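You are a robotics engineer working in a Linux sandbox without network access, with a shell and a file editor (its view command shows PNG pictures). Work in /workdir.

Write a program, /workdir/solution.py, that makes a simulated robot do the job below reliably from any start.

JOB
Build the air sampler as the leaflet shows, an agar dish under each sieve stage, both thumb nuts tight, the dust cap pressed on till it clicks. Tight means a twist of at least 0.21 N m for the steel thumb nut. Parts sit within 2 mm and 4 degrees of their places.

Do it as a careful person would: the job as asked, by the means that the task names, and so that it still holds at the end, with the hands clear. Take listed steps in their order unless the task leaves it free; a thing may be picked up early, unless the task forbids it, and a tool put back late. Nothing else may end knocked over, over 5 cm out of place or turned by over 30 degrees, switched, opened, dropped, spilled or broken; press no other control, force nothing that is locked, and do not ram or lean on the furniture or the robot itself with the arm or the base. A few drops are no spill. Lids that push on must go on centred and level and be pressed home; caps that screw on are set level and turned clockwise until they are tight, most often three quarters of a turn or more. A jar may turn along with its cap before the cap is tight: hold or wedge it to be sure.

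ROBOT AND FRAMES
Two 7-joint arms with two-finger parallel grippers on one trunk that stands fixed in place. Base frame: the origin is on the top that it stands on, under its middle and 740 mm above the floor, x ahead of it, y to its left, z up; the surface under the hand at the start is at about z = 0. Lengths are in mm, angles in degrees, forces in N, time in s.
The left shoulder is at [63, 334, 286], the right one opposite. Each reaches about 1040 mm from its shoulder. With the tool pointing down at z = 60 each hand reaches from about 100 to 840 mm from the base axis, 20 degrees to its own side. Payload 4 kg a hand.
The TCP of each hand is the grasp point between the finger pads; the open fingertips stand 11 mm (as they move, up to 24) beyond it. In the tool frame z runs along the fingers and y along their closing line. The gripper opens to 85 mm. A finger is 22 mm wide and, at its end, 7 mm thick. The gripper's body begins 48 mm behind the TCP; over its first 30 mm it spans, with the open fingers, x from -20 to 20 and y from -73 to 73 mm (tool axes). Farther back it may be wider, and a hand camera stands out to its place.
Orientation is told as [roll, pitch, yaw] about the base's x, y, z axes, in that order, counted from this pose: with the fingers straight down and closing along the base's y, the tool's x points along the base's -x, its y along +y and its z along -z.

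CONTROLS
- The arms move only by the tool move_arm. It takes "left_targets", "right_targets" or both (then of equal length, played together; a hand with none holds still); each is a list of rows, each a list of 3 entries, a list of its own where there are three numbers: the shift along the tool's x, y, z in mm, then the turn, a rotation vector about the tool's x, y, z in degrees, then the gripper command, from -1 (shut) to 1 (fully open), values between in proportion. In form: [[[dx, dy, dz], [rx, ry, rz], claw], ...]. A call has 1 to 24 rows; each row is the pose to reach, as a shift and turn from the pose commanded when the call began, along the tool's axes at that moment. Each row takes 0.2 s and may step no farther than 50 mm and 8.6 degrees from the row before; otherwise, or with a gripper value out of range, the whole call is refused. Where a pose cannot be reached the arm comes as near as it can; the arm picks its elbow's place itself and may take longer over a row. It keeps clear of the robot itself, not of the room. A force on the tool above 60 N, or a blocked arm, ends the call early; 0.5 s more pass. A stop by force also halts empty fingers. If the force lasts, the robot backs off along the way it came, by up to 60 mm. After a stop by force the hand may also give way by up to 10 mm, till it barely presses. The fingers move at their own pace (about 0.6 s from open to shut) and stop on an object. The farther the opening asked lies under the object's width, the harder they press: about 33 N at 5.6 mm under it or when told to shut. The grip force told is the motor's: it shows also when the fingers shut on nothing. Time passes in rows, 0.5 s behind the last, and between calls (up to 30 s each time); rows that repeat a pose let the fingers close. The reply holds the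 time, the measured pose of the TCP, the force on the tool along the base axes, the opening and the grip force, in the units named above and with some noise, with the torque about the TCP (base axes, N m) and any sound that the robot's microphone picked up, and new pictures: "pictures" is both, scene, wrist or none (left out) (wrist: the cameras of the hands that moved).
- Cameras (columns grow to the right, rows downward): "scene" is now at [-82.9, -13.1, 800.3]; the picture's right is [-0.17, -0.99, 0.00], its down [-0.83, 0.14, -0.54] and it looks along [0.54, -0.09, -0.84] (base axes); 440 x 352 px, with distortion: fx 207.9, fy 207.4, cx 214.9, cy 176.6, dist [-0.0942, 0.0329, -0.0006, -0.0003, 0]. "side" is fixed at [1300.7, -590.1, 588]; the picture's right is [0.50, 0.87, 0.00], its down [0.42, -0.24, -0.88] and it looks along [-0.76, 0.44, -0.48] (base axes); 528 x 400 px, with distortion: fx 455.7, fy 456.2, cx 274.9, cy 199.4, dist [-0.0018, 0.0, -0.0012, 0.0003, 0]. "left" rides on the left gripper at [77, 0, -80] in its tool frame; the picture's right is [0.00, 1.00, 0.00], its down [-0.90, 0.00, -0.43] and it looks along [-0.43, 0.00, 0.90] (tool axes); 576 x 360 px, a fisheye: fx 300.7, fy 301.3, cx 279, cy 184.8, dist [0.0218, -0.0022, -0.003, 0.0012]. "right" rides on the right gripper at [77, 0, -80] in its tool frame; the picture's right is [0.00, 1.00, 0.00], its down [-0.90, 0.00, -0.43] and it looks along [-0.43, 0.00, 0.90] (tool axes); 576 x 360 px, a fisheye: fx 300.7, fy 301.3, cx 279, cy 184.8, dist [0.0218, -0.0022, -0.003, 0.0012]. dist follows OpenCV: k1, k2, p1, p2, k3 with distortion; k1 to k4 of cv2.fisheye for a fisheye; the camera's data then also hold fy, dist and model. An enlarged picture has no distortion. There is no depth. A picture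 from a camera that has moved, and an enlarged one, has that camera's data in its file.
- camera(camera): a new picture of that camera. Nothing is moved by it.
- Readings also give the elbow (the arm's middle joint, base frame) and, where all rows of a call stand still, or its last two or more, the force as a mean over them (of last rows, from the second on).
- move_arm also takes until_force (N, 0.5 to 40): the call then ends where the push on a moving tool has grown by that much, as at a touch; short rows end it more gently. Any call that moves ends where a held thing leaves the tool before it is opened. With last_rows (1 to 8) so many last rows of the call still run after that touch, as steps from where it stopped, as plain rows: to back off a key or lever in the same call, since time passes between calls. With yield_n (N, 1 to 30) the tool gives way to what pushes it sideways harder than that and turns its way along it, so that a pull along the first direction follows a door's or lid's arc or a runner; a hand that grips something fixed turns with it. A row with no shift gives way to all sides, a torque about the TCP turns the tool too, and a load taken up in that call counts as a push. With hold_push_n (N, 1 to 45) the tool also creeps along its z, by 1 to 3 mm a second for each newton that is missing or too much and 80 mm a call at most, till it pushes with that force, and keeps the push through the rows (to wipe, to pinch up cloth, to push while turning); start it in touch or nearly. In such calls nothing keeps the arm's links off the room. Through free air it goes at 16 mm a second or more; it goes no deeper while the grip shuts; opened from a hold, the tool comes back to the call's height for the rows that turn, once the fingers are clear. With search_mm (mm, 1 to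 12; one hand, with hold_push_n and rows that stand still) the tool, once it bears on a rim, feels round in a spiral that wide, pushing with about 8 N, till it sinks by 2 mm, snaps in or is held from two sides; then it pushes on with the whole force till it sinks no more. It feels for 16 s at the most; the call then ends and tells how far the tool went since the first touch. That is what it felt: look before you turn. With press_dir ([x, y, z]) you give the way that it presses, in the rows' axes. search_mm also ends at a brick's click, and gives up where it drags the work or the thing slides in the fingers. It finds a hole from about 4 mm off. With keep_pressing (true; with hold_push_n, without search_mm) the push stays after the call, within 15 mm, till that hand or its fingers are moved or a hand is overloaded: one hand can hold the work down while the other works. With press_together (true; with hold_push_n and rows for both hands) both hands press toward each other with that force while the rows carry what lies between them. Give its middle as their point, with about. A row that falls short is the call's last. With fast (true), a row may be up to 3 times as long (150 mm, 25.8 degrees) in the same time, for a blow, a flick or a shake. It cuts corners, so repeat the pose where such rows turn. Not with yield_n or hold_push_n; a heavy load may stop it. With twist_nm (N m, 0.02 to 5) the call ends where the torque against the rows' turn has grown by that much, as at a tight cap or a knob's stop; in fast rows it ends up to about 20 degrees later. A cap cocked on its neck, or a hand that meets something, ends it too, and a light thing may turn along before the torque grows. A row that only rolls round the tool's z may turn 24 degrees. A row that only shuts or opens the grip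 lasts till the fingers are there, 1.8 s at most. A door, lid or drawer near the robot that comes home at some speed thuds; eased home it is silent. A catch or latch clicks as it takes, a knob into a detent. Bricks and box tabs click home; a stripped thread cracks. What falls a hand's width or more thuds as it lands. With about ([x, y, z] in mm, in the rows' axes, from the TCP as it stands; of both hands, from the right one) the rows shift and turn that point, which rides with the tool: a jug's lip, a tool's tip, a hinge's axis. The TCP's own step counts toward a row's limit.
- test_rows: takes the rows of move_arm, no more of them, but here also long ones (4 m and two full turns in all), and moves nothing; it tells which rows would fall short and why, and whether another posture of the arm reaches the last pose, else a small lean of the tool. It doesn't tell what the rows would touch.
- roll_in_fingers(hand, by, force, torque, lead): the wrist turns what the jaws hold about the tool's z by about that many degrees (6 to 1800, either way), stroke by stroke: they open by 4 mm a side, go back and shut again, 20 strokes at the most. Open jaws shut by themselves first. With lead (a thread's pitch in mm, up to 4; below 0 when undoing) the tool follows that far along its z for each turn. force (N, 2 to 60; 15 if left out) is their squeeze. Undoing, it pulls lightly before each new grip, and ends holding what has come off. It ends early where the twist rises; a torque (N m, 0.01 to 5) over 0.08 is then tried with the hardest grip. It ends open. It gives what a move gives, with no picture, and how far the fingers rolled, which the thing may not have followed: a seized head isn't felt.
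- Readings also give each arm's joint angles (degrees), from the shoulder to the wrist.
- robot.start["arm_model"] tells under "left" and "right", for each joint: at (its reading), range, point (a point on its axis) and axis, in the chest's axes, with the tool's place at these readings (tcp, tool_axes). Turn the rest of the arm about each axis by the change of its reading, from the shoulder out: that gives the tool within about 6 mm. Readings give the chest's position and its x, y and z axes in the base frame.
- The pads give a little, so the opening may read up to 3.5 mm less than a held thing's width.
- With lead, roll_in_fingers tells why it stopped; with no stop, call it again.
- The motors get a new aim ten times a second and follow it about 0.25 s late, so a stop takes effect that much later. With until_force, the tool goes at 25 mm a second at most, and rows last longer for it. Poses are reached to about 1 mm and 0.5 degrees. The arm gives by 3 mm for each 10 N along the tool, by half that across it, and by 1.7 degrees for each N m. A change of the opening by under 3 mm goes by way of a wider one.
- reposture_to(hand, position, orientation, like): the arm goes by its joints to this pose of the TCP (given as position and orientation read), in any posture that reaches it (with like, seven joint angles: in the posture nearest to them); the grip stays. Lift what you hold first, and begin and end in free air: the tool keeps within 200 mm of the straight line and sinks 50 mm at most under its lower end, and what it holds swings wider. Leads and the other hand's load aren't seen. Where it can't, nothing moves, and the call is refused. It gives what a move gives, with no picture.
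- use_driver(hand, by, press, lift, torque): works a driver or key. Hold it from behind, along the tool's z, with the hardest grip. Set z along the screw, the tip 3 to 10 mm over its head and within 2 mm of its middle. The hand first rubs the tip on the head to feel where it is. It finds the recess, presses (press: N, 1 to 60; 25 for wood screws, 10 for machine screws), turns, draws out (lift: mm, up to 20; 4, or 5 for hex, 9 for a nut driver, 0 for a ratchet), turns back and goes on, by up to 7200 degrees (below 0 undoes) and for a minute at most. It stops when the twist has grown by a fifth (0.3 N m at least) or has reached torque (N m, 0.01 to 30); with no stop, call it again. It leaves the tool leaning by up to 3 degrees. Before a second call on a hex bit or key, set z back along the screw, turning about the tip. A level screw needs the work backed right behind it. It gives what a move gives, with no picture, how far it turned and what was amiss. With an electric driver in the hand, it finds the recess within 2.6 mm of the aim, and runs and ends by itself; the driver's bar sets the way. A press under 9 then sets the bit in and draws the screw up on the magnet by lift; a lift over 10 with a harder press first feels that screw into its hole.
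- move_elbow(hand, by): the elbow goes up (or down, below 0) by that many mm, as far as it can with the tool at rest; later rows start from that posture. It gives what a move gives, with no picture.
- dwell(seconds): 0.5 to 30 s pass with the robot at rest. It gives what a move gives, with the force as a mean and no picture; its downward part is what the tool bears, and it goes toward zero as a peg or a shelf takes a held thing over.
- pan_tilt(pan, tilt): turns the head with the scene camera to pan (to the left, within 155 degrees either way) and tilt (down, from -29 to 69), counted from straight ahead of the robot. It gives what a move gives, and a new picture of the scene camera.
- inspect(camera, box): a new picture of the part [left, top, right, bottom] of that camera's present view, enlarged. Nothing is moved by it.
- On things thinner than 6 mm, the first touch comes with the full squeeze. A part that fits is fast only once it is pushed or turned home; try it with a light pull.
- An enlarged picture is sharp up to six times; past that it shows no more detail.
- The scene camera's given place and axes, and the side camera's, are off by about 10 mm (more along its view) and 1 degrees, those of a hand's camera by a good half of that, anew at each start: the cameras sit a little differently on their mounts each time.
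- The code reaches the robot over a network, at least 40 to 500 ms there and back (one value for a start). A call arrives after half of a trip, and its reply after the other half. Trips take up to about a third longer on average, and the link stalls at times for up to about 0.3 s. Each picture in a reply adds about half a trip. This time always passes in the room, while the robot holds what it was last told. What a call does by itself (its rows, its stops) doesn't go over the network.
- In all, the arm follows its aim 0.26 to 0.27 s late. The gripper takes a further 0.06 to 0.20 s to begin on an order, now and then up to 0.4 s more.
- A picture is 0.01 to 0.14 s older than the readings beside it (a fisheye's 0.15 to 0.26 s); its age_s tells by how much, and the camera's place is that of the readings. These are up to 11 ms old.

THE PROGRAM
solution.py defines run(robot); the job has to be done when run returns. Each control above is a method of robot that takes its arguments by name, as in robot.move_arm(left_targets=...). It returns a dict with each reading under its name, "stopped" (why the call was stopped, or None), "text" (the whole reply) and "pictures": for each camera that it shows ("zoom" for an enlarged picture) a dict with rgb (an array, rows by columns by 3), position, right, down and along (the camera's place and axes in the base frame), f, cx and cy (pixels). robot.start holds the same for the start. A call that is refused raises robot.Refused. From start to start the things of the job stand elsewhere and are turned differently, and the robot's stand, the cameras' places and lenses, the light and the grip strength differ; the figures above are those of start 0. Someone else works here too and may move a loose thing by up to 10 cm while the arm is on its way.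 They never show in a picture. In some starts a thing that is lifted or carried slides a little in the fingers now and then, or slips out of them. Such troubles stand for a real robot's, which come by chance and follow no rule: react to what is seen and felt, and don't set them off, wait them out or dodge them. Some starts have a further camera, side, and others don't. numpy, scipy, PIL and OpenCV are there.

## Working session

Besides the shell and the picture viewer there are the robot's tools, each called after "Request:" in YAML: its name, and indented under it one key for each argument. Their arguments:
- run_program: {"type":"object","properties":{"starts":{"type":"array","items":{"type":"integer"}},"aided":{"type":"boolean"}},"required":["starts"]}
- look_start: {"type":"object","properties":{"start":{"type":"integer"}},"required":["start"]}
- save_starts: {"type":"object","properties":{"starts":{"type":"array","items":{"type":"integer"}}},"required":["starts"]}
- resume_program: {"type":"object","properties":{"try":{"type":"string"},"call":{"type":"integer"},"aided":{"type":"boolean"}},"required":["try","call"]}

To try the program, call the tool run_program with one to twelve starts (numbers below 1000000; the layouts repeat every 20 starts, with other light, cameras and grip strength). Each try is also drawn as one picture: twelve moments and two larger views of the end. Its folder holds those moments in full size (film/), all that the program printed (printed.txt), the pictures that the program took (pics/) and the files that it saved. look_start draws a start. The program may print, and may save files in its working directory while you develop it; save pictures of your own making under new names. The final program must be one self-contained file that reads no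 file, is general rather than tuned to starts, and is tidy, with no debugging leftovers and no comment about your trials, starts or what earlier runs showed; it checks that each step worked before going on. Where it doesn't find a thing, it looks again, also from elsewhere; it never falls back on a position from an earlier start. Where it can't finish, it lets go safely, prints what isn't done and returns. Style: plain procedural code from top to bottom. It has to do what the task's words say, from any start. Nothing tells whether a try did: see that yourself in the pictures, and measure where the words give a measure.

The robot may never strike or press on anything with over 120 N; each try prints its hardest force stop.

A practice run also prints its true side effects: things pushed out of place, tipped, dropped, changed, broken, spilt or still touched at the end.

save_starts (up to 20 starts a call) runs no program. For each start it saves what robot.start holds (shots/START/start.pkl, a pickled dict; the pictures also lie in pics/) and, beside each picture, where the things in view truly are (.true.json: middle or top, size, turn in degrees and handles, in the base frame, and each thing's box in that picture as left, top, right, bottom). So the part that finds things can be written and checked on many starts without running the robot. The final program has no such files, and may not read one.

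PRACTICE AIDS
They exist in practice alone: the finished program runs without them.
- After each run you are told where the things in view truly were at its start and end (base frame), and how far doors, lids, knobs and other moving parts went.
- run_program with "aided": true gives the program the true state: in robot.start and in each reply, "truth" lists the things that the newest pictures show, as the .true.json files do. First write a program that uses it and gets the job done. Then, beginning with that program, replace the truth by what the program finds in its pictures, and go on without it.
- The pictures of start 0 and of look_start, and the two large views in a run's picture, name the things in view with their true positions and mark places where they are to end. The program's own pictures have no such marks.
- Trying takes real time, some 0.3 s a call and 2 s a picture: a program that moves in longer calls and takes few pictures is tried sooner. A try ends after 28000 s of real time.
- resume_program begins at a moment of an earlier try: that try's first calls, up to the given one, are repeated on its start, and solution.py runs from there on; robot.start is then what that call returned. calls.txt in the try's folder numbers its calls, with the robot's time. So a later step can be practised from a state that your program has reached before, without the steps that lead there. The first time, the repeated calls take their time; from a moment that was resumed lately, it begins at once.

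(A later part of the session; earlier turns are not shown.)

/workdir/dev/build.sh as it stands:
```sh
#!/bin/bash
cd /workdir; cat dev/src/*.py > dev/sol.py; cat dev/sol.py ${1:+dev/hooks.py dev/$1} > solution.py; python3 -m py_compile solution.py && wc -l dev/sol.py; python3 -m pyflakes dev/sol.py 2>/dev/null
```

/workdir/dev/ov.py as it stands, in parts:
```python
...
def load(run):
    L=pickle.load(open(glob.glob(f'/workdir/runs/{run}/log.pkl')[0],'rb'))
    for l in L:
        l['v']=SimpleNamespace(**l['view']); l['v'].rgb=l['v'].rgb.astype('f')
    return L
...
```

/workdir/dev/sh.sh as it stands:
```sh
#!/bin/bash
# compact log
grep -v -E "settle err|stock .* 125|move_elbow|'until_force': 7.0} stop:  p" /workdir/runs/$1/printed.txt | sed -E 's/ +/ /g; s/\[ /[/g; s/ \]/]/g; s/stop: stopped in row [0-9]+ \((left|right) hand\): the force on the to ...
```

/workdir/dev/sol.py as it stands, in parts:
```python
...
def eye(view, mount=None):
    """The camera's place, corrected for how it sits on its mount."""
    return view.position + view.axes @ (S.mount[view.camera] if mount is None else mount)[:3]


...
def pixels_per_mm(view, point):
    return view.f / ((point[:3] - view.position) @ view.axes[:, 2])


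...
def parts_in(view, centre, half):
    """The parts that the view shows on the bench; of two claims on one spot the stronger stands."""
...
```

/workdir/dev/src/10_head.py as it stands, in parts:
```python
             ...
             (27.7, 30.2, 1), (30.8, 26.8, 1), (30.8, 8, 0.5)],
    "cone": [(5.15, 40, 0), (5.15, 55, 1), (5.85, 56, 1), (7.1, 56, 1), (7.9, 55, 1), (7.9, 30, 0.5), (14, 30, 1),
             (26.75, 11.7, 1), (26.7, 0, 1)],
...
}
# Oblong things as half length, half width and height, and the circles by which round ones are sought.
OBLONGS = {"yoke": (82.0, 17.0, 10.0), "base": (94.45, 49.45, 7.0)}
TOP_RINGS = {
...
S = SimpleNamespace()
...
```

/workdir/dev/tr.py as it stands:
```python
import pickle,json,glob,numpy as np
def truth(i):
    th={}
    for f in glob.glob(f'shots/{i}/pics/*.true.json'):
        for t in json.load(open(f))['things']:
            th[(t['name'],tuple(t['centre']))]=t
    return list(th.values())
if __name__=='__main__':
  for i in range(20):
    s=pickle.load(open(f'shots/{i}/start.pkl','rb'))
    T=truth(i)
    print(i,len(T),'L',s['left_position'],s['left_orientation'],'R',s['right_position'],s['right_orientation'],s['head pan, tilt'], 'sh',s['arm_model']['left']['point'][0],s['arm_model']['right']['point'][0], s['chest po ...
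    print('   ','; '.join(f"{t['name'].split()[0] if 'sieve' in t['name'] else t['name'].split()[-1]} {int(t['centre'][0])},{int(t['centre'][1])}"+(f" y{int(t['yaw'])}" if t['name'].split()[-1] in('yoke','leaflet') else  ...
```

```bash
cd /workdir; ls runs | tr '\n' ' '; echo; ls runs/014_start9 | head -30 | tr '\n' ' '; echo; dev/sh.sh 014_start9 200 | tail -70
```

```text
002_start0 003_start0 004_start0 005_start0 005_start18 005_start4 006_start18 007_start1 007_start13 007_start15 007_start16 007_start18 007_start5 007_start7 007_start9 008_start0 009_start0 009_start15 010_start0 011_start15 012_start15 013_start0 013_start15 014_start15 014_start9 
calls.txt cp_117.pkl cp_133.pkl cp_170.pkl cp_195.pkl cp_212.pkl cp_236.pkl cp_251.pkl cp_80.pkl cp_95.pkl film film.png log.pkl pics printed.txt solution.py 
#125 t398 load [-1.31 -0.81 24.22] up [-0.2 -0.1] sup 0.52 true- [-0.06 -1.3 1.32 0.]
#125 t398 CAP at [0.67 0.05 -1.32]
#128 t403 locate cap True [549.23 -185.33 72.68 -0.4] sup 0.57 true- [0.77 -0.67 1.32 0.]
 #131 t407.2 {'uf': 3.0} STOP [549.7, -185.7, 113.7] F [-1.2, 0.9, -0.5] T [-0.03, 0.02, 0.01] w 0.0 
#131 t407 PRESS 3.0 -0.5363520850167447 stopped in row 5 (right hand): the force on the tool changed by as much as was asked; the commanded pose now lies on the row's line, as far along as the tool go
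 #132 t411.0 {'uf': 35.0} STOP [549.5, -184.8, 113.6] F [-1.4, -0.2, 1.9] T [-0.04, 0.0, -0.02] w 0.0 
#132 t411 PRESS 35.0 -0.636352085016739 stopped in row 14 (right hand): the force on the tool changed by as much as was asked; the commanded pose now lies on the row's line, as far along as the tool g
#133 t413 CHECKPOINT cap
#134 t417 APPROACH yoke right [906. -198. 27. 8. 32.] open 50 skew 0 merit 40.9
#137 t423 locate yoke True [909.14 -196.59 0. 7.33] sup 0.76 true- [0.86 -0.41 0. -0.33]
#143 t437 picked [-11.21 0. 24.97] w 34.0 f 30.7
 #147 t452.5 {'uf': 3.0} STOP [278.7, 23.7, 27.1] F [-0.5, 0.8, -0.7] T [-0.01, 0.06, -0.05] w 34.0 
#150 t459 APPROACH yoke right [275. 26. 25. 149. 0.] open 50 skew 0 merit 35.6
#153 t464 locate yoke True [274.26 26.81 0. 148.78] sup 0.67 true- [0.74 -0.81 0. 0.22]
#157 t472 picked [-0.8 0. 25.3] w 34.0 f 31.4
#160 t481 load [-1.86 -0.82 26.] up [-0.1 0.1] sup 0.63 true- [1.02 -0.95 1. -0.36]
 #166 t502.9 {'uf': 9.0} stop: p [551.9, -185.6, 197.0] F [0.7, 0.1, -2.3] T [0.02, -0.02, 0.01] w 34.0 
 #167 t505.8 {'uf': 9.0} STOP [551.3, -185.9, 191.0] F [-1.2, -0.6, -0.2] T [-0.01, -0.07, -0.02] w 34.0 
#167 t506 lowered True off [-0.03 -0.51 0.] seat [549.47 -184.57 165.]
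#170 t509 locate yoke True [549.39 -184.99 165. 0.19] sup 0.71 true- [0.61 -1.01 1. -0.19]
#170 t509 CHECKPOINT yoke
#172 t517 APPROACH nut right [501. -253. 28. 270. -8.] open 44 skew 0 merit 15.1
#175 t522 locate nut True [501.09 -253.11 0. 0.] sup 0.46 true- [-0.09 -0.89 0.5 0.]
#179 t529 picked [4.27 0. 27.78] w 27.5 f 31.0
 #182 t540.6 {'uf': 3.0} STOP [398.0, -75.5, 28.3] F [0.0, 0.1, 0.7] T [0.0, 0.01, 0.02] w 27.5 
#185 t546 APPROACH nut right [398. -75. 27. 40. 0.] open 44 skew 0 merit 40.8
#188 t552 locate nut True [399.12 -73.73 0. 0.] sup 0.49 true- [0.88 -0.27 0.5 0.]
#193 t562 picked [0.12 0. 28.1] w 27.9 f 30.3
#195 t567 load [0.59 0.21 28.1] up [-0.1 -0.2] sup 0.39 true- [0.56 -0.83 0.2 0.]
#195 t567 CHECKPOINT above nut
 #201 t585.4 {'uf': 4.0} STOP [614.8, -185.1, 211.4] F [-0.3, -1.6, 0.5] T [-0.05, 0.05, -0.01] w 27.9 
#201 t585 NUT touch [0.23 -0.2 8.3]
 #202 t588.7 {'hold_push_n': 4.0, 'twist_nm': 0.15} stop: p [614.7, -185.1, 211.0] F [2.0, -2.3, 3.5] T [0.05, 0.07, 0.03] w 27.9 
#202 t589 NUT turned [0.98 -0.86 7.9] 
 #203 t592.1 {'hold_push_n': 4.0, 'twist_nm': 0.15} stop: p [614.6, -185.3, 210.8] F [2.3, -1.8, 3.2] T [0.01, 0.02, 0.02] w 27.9 
#203 t592 NUT turned [-0.06 -1.67 7.7] 
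 #204 t650.5 roll_in_fingers {'hand': 'right', 'by': 720, 'torque': 0.3, 'lead': 1.25} stop: p [615.1, -185.1, 208.5] F [0.4, 1.3, 0.1] T [-0.01, -0.03, -0.02] w 41.6 {'fingers rolled': 720.0, 'stroke
 TEXT time_s: 650.5 | left_position: [340.7, 262.2, 422.5] | left_orientation: [0.1, 0.1, 166.1] | left_contact_force: [-1.4, -0.2, -0.1] | left_mean force: [0.03, 0.05, -0.27] | left_torque: [0.0, -0
#204 t650 NUT rolled [0.11 -1.34 5.4 -135.6] fingers rolled: 720.0 | strokes: 5
 #206 t711.0 roll_in_fingers {'hand': 'right', 'by': 1800, 'torque': 0.3, 'lead': 1.25} stop: p [614.4, -185.7, 206.1] F [-0.6, 0.5, -0.2] T [0.0, 0.01, 0.02] w 41.6 {'fingers rolled': 790.0, 'strokes
 TEXT time_s: 711.0 | left_position: [340.7, 262.2, 422.5] | left_orientation: [0.1, 0.1, 166.1] | left_contact_force: [0.0, 0.3, 0.4] | left_mean force: [0.13, 0.02, -0.04] | left_torque: [0.0, 0.02,
#206 t711 NUT rolled [-0.6 -0.99 3. 154.61] fingers rolled: 790.0 | strokes: 5
 #208 t763.2 roll_in_fingers {'hand': 'right', 'by': 1800, 'torque': 0.3, 'lead': 1.25} stop: the twist at the wrist rose to the torque asked for p [614.3, -185.0, 205.2] F [-0.4, -0.1, 0.3] T [-0.01,
 TEXT time_s: 763.2 | left_position: [340.7, 262.2, 422.5] | left_orientation: [0.1, 0.1, 166.1] | left_contact_force: [-0.5, 0.7, -0.1] | left_mean force: [-0.17, -0.19, -0.07] | left_torque: [0.0, 0
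#208 t763 NUT rolled [0.09 -0.76 2.09 -76.7] fingers rolled: 450.0 | strokes: 5 | stopped: the twist at the wrist rose to the torque asked for
#212 t766 locate nut False [614.53 -184.32 175. 0.] sup 0.28 true- [0.47 -0.68 0.5 0.]
#212 t766 CHECKPOINT nut
#213 t770 APPROACH nut right [771. -353. 28. 0. 8.] open 44 skew 0 merit 40.9
#216 t775 locate nut True [770.53 -354.28 0. 0.] sup 0.5 true- [0.47 -0.72 0.5 0.]
#221 t786 picked [-3.81 0. 27.34] w 27.3 f 31.2
 #224 t796.8 {'uf': 3.0} STOP [399.6, -74.1, 27.7] F [0.8, -0.7, 0.3] T [-0.01, -0.02, 0.01] w 27.3 
#227 t803 APPROACH nut right [400. -74. 27. 40. 0.] open 44 skew 0 merit 40.8
#230 t808 locate nut True [399.66 -72.73 0. 0.] sup 0.49 true- [0.34 -0.27 0.5 0.]
#234 t816 picked [-0.14 0. 27.1] w 27.4 f 30.9
#236 t819 load [-0.49 -0.6 27.1] up [-0.1 0.] sup 0.4 true- [0.46 -0.38 0.7 0.]
#236 t819 CHECKPOINT above nut
 #242 t836.9 {'uf': 4.0} STOP [486.2, -184.7, 211.1] F [0.6, -0.9, -0.8] T [-0.01, -0.04, -0.03] w 27.4 
#242 t837 NUT touch [1.02 0.16 9.]
 #243 t887.4 roll_in_fingers {'hand': 'right', 'by': 720, 'torque': 0.3, 'lead': 1.25} stop: p [485.0, -185.5, 209.1] F [-0.2, -0.7, -0.6] T [-0.01, 0.0, -0.02] w 41.4 {'fingers rolled': 720.0, 'strok
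 TEXT time_s: 887.4 | left_position: [340.7, 262.2, 422.5] | left_orientation: [0.1, 0.1, 166.1] | left_contact_force: [0.7, -0.8, -0.1] | left_mean force: [0.07, 0.07, 0.01] | left_torque: [0.0, 0.02
#243 t887 NUT rolled [1.12 -1.12 7. 159.1] fingers rolled: 720.0 | strokes: 5
 #245 t949.7 roll_in_fingers {'hand': 'right', 'by': 1800, 'torque': 0.3, 'lead': 1.25} stop: p [485.2, -184.8, 207.2] F [0.5, -0.4, -0.6] T [-0.04, -0.03, 0.0] w 41.4 {'fingers rolled': 760.0, 'strok
 TEXT time_s: 949.7 | left_position: [340.7, 262.2, 422.5] | left_orientation: [0.1, 0.1, 166.1] | left_contact_force: [-0.5, 0.1, 0.0] | left_mean force: [0.02, 0.08, 0.01] | left_torque: [-0.02, 0.0
#245 t950 NUT rolled [1. -0.93 5.1 119.3] fingers rolled: 760.0 | strokes: 5
 #247 t1017.5 roll_in_fingers {'hand': 'right', 'by': 1800, 'torque': 0.3, 'lead': 1.25} stop: the twist at the wrist rose to the torque asked for p [484.5, -185.6, 204.7] F [0.3, -0.6, -0.1] T [-0.04
 TEXT time_s: 1017.5 | left_position: [340.7, 262.2, 422.5] | left_orientation: [0.1, 0.1, 166.1] | left_contact_force: [0.7, -0.1, 0.2] | left_mean force: [-0.2, 0.1, -0.11] | left_torque: [-0.01, -0
#247 t1018 NUT rolled [0.93 -0.81 2.61 -162.2] fingers rolled: 681.0 | strokes: 6 | stopped: the twist at the wrist rose to the torque asked for
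#251 t1020 locate nut False [484.53 -184.49 175. 0.] sup 0.24 true- [0.47 -0.51 0.5 0.]
#251 t1020 CHECKPOINT nut
cpu 176 
```

View /workdir/start0/pics/000_side.png

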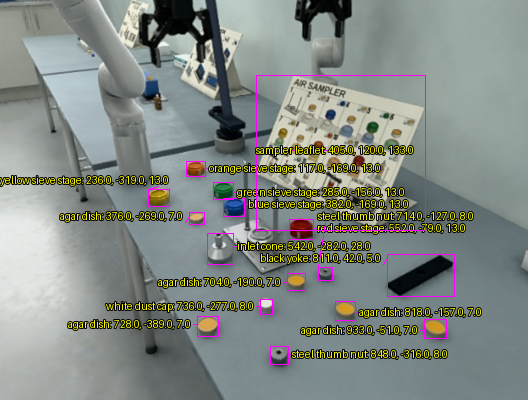

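```bash
cd /workdir; grep -n -E "CAP|heard|snap" runs/014_start9/printed.txt runs/014_start15/printed.txt | sed -E 's/ +/ /g; s/the force on the tool changed[^|]*//' | cut -c1-260; dev/sh.sh 014_start15 220 | tail -32; tail -12 runs/014_start15/calls.txt | cut -c1-250
```

```text
runs/014_start9/printed.txt:56:#121 t391 CAP 5.0 [-0.14 -1. 0.3 ] stopped in row 13 (right hand): 
runs/014_start9/printed.txt:58:#122 t393 CAP 8.0 [ 0.05 -0.94 0.29] stopped in row 5 (right hand): 
runs/014_start9/printed.txt:59: #123 t395.4 move_arm {'until_force': 16.0} stop: stopped in row 9 (right hand): 
runs/014_start9/printed.txt:60:#123 t395 CAP 16.0 [-0.48 -0.25 -1. ] heard: snap | stopped in row 9 (right hand): 
runs/014_start9/printed.txt:62:#124 t398 CAP 28.0 [ 0.52 -0.09 -3.71] 
runs/014_start9/printed.txt:64:#125 t398 CAP at [ 0.67 0.05 -1.32]
runs/014_start15/printed.txt:36:#67 t203 CAP 5.0 [ 0.15 -0.6 0.45] stopped in row 13 (right hand): 
runs/014_start15/printed.txt:38:#68 t204 CAP 8.0 [ 0.05 -0.5 0.45] stopped in row 5 (right hand): 
runs/014_start15/printed.txt:39: #69 t206.7 move_arm {'until_force': 16.0} stop: stopped in row 8 (right hand): 
runs/014_start15/printed.txt:40:#69 t207 CAP 16.0 [-0.25 -0.6 -0.75] heard: snap | stopped in row 8 (right hand): 
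runs/014_start15/printed.txt:42:#70 t210 CAP 28.0 [ 1.29 0.78 -6.75] 
runs/014_start15/printed.txt:44:#71 t210 CAP at [-0.03 -0.1 -1.16]
#131 t484 NUT rolled [-0.41 -0.28 3.2 167.3] fingers rolled: 820.0 | strokes: 6
 #133 t536.1 roll_in_fingers {'hand': 'right', 'by': 1800, 'torque': 0.3, 'lead': 1.25} stop: the twist at the wrist rose to the torque asked for p [514.7, -185.1, 202.7] F [-0.4, 0.0, -0.6] T [-0.01, -0.06, 0.01] w 41.4
 TEXT time_s: 536.1 | left_position: [341.4, 259.9, 420.1] | left_orientation: [-0.2, 0.0, 166.0] | left_contact_force: [-0.6, 0.1, -0.9] | left_mean force: [-0.13, -0.15, -0.12] | left_torque: [-0.03, -0.01, -0.01] | le
#133 t536 NUT rolled [-0.51 0.74 0.9 -21.1] fingers rolled: 424.0 | strokes: 5 | stopped: the twist at the wrist rose to the torque asked for
#137 t540 locate nut True [514.84 -185.33 175. 0.] sup 0.57 true- [0.16 0.33 0.5 0.]
#137 t540 CHECKPOINT nut
#138 t544 APPROACH nut right [865. -337. 29. 0. 24.] open 44 skew 0 merit 41.0
#141 t549 locate nut True [867.57 -336.69 0. 0.] sup 0.5 true- [-0.57 -0.31 0.5 0.]
#145 t557 picked [-9.23 0. 27.42] w 27.8 f 32.8
 #146 t562.6 {} stop: stopped in row 18 (right hand): the held thing left the tool; the commanded p [496.8, -325.2, 45.4] F [0.0, 0.1, 0.4] T [0.01, 0.01, 0.0] w 21.2 
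Traceback (most recent call last):
 File "solution.py", line 1508, in run
 try: fetch_and_fit(name); break
 ~~~~~~~~~~~~~^^^^^^
 File "solution.py", line 1375, in fetch_and_fit
 hand = pick_up(set_aside(hand))
 ~~~~~~~~~^^^^^^
 File "solution.py", line 1285, in set_aside
 travel(hand, carry_pose(S.held[hand], spot + 16 * UP[:3], heading))
 ~~~~~~^^^^^^^^^^^^^^^^^^^^^^^^^^^^^^^^^^^^^^^^^^^^^^^^^^^^^^^^^^^^^
 File "solution.py", line 494, in travel
 sweep(hand, path, opening)
 ~~~~~^^^^^^^^^^^^^^^^^^^^^
 File "solution.py", line 394, in sweep
 reply = follow(hand, list(poses) + [poses[-1]], opening)
 File "solution.py", line 371, in follow
 check_hold(hand, reply)
 ~~~~~~~~~~^^^^^^^^^^^^^
 File "solution.py", line 351, in check_hold
 raise Lost(f"the {held.part.name} has slipped out of the fingers")
<run_path>.Lost: the nut has slipped out of the fingers
cpu 89 
135 537.8 s move_arm
136 539.5 s move_arm
137 539.6 s inspect
138 544.0 s move_arm
139 544.2 s inspect
140 548.9 s move_arm
141 549.0 s inspect
142 550.7 s move_arm
143 552.8 s move_arm
144 555.0 s move_arm
145 556.8 s move_arm
146 562.6 s move_arm
```

```bash
cd /workdir/dev; cat ov.py; cat fake.py | head -60; python3 - <<'E'
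import pickle
L=pickle.load(open('/workdir/runs/014_start9/log.pkl','rb'))
for e in L[::8]+L[-1:]:
    print(e['n'],[ (t['centre'],t['yaw']) for t in e['truth'] if 'base' in t['name'] or 'sampler' in t['name']])
print(L[-1]['truth'][:3])
E
```

```text
import sys,os,pickle,time,glob; os.chdir('/workdir'); sys.path[:0]=['/workdir/dev']
from sol import *
import sol
np.set_printoptions(suppress=True,linewidth=200,precision=2)
S.mount={c:np.zeros(7) for c in('left','right','scene')}
def load(run):
    L=pickle.load(open(glob.glob(f'/workdir/runs/{run}/log.pkl')[0],'rb'))
    for l in L:
        l['v']=SimpleNamespace(**l['view']); l['v'].rgb=l['v'].rgb.astype('f')
    return L
def draw(v,items,size=576,tag=''):
    k=size/v.rgb.shape[1]; im=cv2.resize(v.rgb[:,:,::-1].astype('u1'),None,fx=k,fy=k,interpolation=cv2.INTER_CUBIC if k>1 else cv2.INTER_AREA)
    for kind,place in items:
        px=outline_in(v,kind,place).pixels
        for p in px[::2]: cv2.circle(im,tuple(int(a) for a in ((p+.5)*k-.5)*16),12,(255,0,255),-1,cv2.LINE_AA,4)
    cv2.putText(im,tag,(3,14),0,0.5,(0,0,255),1); return im
def sheet(ims,cols):
    h=max(i.shape[0] for i in ims); w=max(i.shape[1] for i in ims); M=np.zeros((h*-(-len(ims)//cols),w*cols,3),'u1')
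    for k,im in enumerate(ims): M[k//cols*h:k//cols*h+im.shape[0],k%cols*w:k%cols*w+im.shape[1]]=im
    if os.path.exists('/workdir/dev/a.png'): os.remove('/workdir/dev/a.png')
    cv2.imwrite('/workdir/dev/a.png',M)
def old_views(run='004_start0'):
    V={}
    for l in pickle.load(open(f'/workdir/runs/{run}/log.pkl','rb')):
        k=l.get('pic')
        if k is None: continue
        u,_,w=np.linalg.svd(np.array([k['right'],k['down'],k['along']]).T)
        V[l['tag']]=SimpleNamespace(camera='right',rgb=np.asarray(k['rgb']).astype('f'),f=k['f'],position=np.array(k['position']),axes=u@w,middle=np.array([k['cx'],k['cy']]),tool=l['pose'],opening=85.)
    return V
if os.path.exists('/workdir/dev/a.png'): os.remove('/workdir/dev/a.png')
from tr import truth
def centre_on(v,z):
    d=v.axes@np.r_[(np.array(v.rgb.shape[1::-1])/2-v.middle)/v.f,1]; return v.position+d*(z-v.position[2])/d[2]
"a kinematic stand-in for the robot, to test planning offline"
import sys,pickle,numpy as np
from scipy.spatial.transform import Rotation as Rot
R0=np.diag([-1.,1,-1])
class Fake:
    class Refused(Exception): pass
    def __init__(s,i):
        s.start=pickle.load(open(f'/workdir/shots/{i}/start.pkl','rb')); s.r={k:v for k,v in s.start.items() if k!='pictures'}
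        s.P={h:(np.array(s.r[h+'_position']),Rot.from_euler('xyz',s.r[h+'_orientation'],degrees=True).as_matrix()@R0) for h in('left','right')}; s.calls=0
    def out(s):
        s.calls+=1
        for h,(p,R) in s.P.items(): s.r[h+'_position']=list(p); s.r[h+'_orientation']=list(Rot.from_matrix(R@R0).as_euler('xyz',degrees=True))
        return dict(s.r,stopped=None)
    def reposture_to(s,hand,position,orientation,like):
        s.P[hand]=(np.array(position),Rot.from_euler('xyz',orientation,degrees=True).as_matrix()@R0); return s.out()
    def move_arm(s,left_targets=None,right_targets=None,**k):
        h='left' if left_targets else 'right'; rows=left_targets or right_targets; p,R=s.P[h]; assert 1<=len(rows)<=24
        a,b=np.zeros(3),np.zeros(3)
        for d,w,c in rows:
            assert np.linalg.norm(np.array(d)-a)<=50,(d,a); assert (Rot.from_rotvec(b,degrees=True).inv()*Rot.from_rotvec(w,degrees=True)).magnitude()<=np.radians(8.6),(w,b); assert -1<=c<=1; a,b=np.array(d),np.array(w)
        s.P[h]=(p+R@a,R@Rot.from_rotvec(b,degrees=True).as_matrix()); s.r['time_s']+=.2*len(rows)+.7; s.r[h+'_gripper_width']=(c+1)*42.5+7; return s.out()
    def inspect(s,camera,box): return dict(pictures=dict(zoom=dict(s.start['pictures'][camera])))
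6 []
25 [([634.0, 154.0, 133.0], 0.0)]
41 []
61 [([634.0, 154.0, 133.0], 0.0)]
80 [([634.0, 154.0, 133.0], 0.0)]
111 [([634.0, 154.0, 133.0], 0.0)]
160 [([634.0, 154.0, 133.0], 0.0)]
207 [([634.0, 154.0, 133.0], 0.0)]
244 [([634.0, 154.0, 133.0], 0.0)]
251 [([634.0, 154.0, 133.0], 0.0)]
[{'name': 'agar dish', 'centre': [665.0, -161.0, 7.0], 'size': [35.0, 35.0, 13.0], 'yaw': 98.0, 'tilt': 0, 'foot_top_z': [0.0, 13.0]}, {'name': 'blue sieve stage', 'centre': [88.0, -197.0, 13.0], 'size': [54.0, 54.0, 26.0], 'yaw': -100.0, 'tilt': 0, 'foot_top_z': [0.0, 26.0]}, {'name': 'agar dish', 'centre': [915.0, -323.0, 7.0], 'size': [35.0, 35.0, 13.0], 'yaw': -160.0, 'tilt': 0, 'foot_top_z': [0.0, 13.0]}]
```

```bash
cd /workdir/dev; python3 - <<'E'
import re
p='src/10_head.py'; s=open(p).read()
a=s.index('    "cone": [(5.15'); b=s.index('}\n# Oblong')
s=s[:a]+'''    "cone": [(5.4, 40, 0), (5.4, 55, 1), (5.9, 56, 1), (7, 56, 1), (7.95, 55, 1), (8, 30, 0.5), (13.95, 30, 1),
             (26.85, 12, 1), (26.8, 0, 1)],
    "cap": [(11, 16, 1), (11.8, 14.8, 1), (11.75, 0.2, 1)],
    "nut": [(4.4, 8, 0), (4.4, 14.7, 1), (5, 14.8, 1), (12.96, 14.9, 1), (13.85, 14, 0), (13.85, 0, 0)],
'''+s[b:]
open(p,'w').write(s)
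E
./build.sh; cat > tmp/q1.py <<'E'
import sys; sys.path.insert(0,'/workdir/dev')
from ov import *
run=sys.argv[1]
L=load(run); cp=sorted(glob.glob(f'runs/{run}/cp_*.pkl'),key=lambda f:int(f.split('_')[-1][:-4]))[0]
vars(S).update(pickle.load(open(cp,'rb'))[0]); S.parts=[]
for l in L:
    if l['why']!='take_stock': continue
    v=l['v']; S.mount[v.camera]=l['mount']
    out=[]
    for s in parts_in(v,l['target'],l['radius']):
        T=[t for t in l['truth'] if s.name in t['name']]
        d=min([np.linalg.norm(np.array(t['centre'][:2])-s.place[:2]) for t in T],default=999)
        sight=eye(v)-s.place[:3]
        out.append(f"{s.name}{'' if d<8 else '!'+str(s.place[:2].round())} {s.score:.2f} k{pixels_per_mm(v,s.place):.2f} c{sight[2]/np.linalg.norm(sight):.2f} e{d:.0f}")
    print(l['n'],v.camera,l['target'][:2].round(),l['radius'],'|',' | '.join(out))
E
python3 tmp/q1.py 014_start9
```

```text
1407 dev/sol.py
31 right [680. -90.] 290 | orange 0.67 k0.86 c1.00 e2 | cap 0.71 k0.87 c0.98 e1 | dish 0.76 k0.86 c0.93 e1 | nut 0.76 k0.86 c0.90 e1 | dish 0.75 k0.86 c0.93 e2 | dish 0.74 k0.86 c0.99 e1 | yoke 0.63 k0.87 c0.86 e1 | dish 0.73 k0.86 c0.86 e3
33 right [360. -90.] 290 | orange 0.69 k0.87 c0.83 e2 | green 0.67 k0.86 c0.99 e2 | nut 0.78 k0.86 c0.91 e1 | red 0.62 k0.86 c0.93 e2 | yellow 0.62 k0.86 c0.97 e1 | dish 0.74 k0.87 c0.93 e1 | dish 0.59 k0.86 c0.86 e3
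35 right [ 680. -400.] 290 | nut 0.79 k0.86 c0.96 e1 | dish 0.78 k0.86 c0.96 e1 | dish 0.74 k0.86 c0.88 e0 | dish 0.72 k0.87 c0.85 e2 | dish 0.68 k0.86 c0.94 e1 | cone 0.51 k0.86 c0.86 e2
37 right [ 360. -400.] 290 | green 0.69 k0.87 c0.89 e2 | yellow 0.68 k0.87 c0.84 e1 | nut 0.78 k0.87 c0.89 e1 | dish 0.73 k0.87 c0.82 e1 | cone 0.62 k0.87 c0.96 e1 | dish 0.70 k0.87 c0.92 e1 | red 0.47 k0.87 c0.93 e6
39 right [980. -90.] 290 | yoke 0.65 k0.92 c0.99 e2
41 right [ 980. -400.] 290 | nut 0.79 k0.97 c0.98 e1 | dish 0.70 k0.89 c0.97 e0
44 right [ 40. -90.] 290 | yellow 0.62 k0.82 c0.88 e2 | red 0.62 k0.78 c0.83 e2 | blue 0.61 k0.81 c0.92 e2
48 right [  40. -400.] 290 | red 0.69 k0.79 c0.77 e1
61 left [680.  90.] 290 | orange 0.64 k0.86 c0.94 e1 | cap 0.71 k0.86 c0.96 e1 | dish 0.69 k0.86 c0.92 e1
63 left [360.  90.] 290 | orange 0.71 k0.87 c0.80 e2 | green 0.65 k0.86 c0.85 e1 | dish 0.74 k0.87 c0.91 e2
65 left [980.  90.] 290 | cap 0.75 k1.00 c0.93 e1 | yoke 0.63 k0.90 c0.82 e1
68 left [40. 90.] 290 | yellow 0.67 k0.86 c0.85 e1 | blue 0.60 k0.86 c0.85 e2
71 left [680. 400.] 290 | 
73 left [360. 400.] 290 | 
75 left [980. 400.] 290 | 
78 right [ 520. -240.] 290 | green 0.70 k0.86 c0.96 e1 | orange 0.68 k0.86 c0.90 e1 | dish 0.79 k0.86 c0.98 e2 | nut 0.78 k0.86 c1.00 e1 | dish 0.77 k0.86 c0.91 e0 | nut 0.76 k0.86 c0.83 e2 | cap 0.70 k0.87 c0.81 e1 | dish 0.69 k0.86 c0.96 e2 | cone 0.58 k0.86 c0.98 e1 | yellow 0.45 k0.86 c0.85 e1
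80 right [520.  70.] 290 | orange 0.66 k0.86 c0.92 e1 | cap 0.73 k0.86 c0.87 e2 | green 0.63 k0.86 c0.87 e2 | dish 0.72 k0.86 c0.86 e2 | dish 0.69 k0.86 c0.98 e2
82 right [ 417. -299.] 125 | green 0.70 k1.96 c0.85 e1 | nut 0.80 k2.39 c0.98 e1 | dish 0.76 k2.41 c0.99 e2 | cone 0.57 k2.06 c0.96 e1
97 right [734. -41.] 125 | orange 0.73 k1.82 c0.84 e1 | cap 0.72 k2.06 c0.98 e1
109 right [401. -75.] 125 | dish 0.76 k2.49 c0.98 e1 | cap 0.70 k2.05 c0.95 e1 | green 0.57 k1.78 c0.79 e2
135 right [ 910. -197.] 125 | yoke 0.78 k2.06 c0.98 e1
151 right [275.  26.] 125 | yoke 0.71 k2.04 c0.95 e1
173 right [ 501. -253.] 125 | dish 0.77 k2.47 c0.99 e1 | green 0.58 k1.75 c0.72 e1 | nut 0.69 k2.03 c0.90 e0 | dish 0.58 k2.21 c0.84 e1
186 right [398. -75.] 125 | nut 0.79 k2.05 c0.95 e1 | dish 0.73 k2.52 c0.98 e1 | green 0.55 k1.78 c0.79 e2
214 right [ 771. -353.] 125 | nut 0.78 k2.06 c0.98 e1
228 right [400. -74.] 125 | nut 0.82 k2.05 c0.95 e1 | dish 0.75 k2.50 c0.98 e1 | green 0.54 k1.77 c0.79 e2
```

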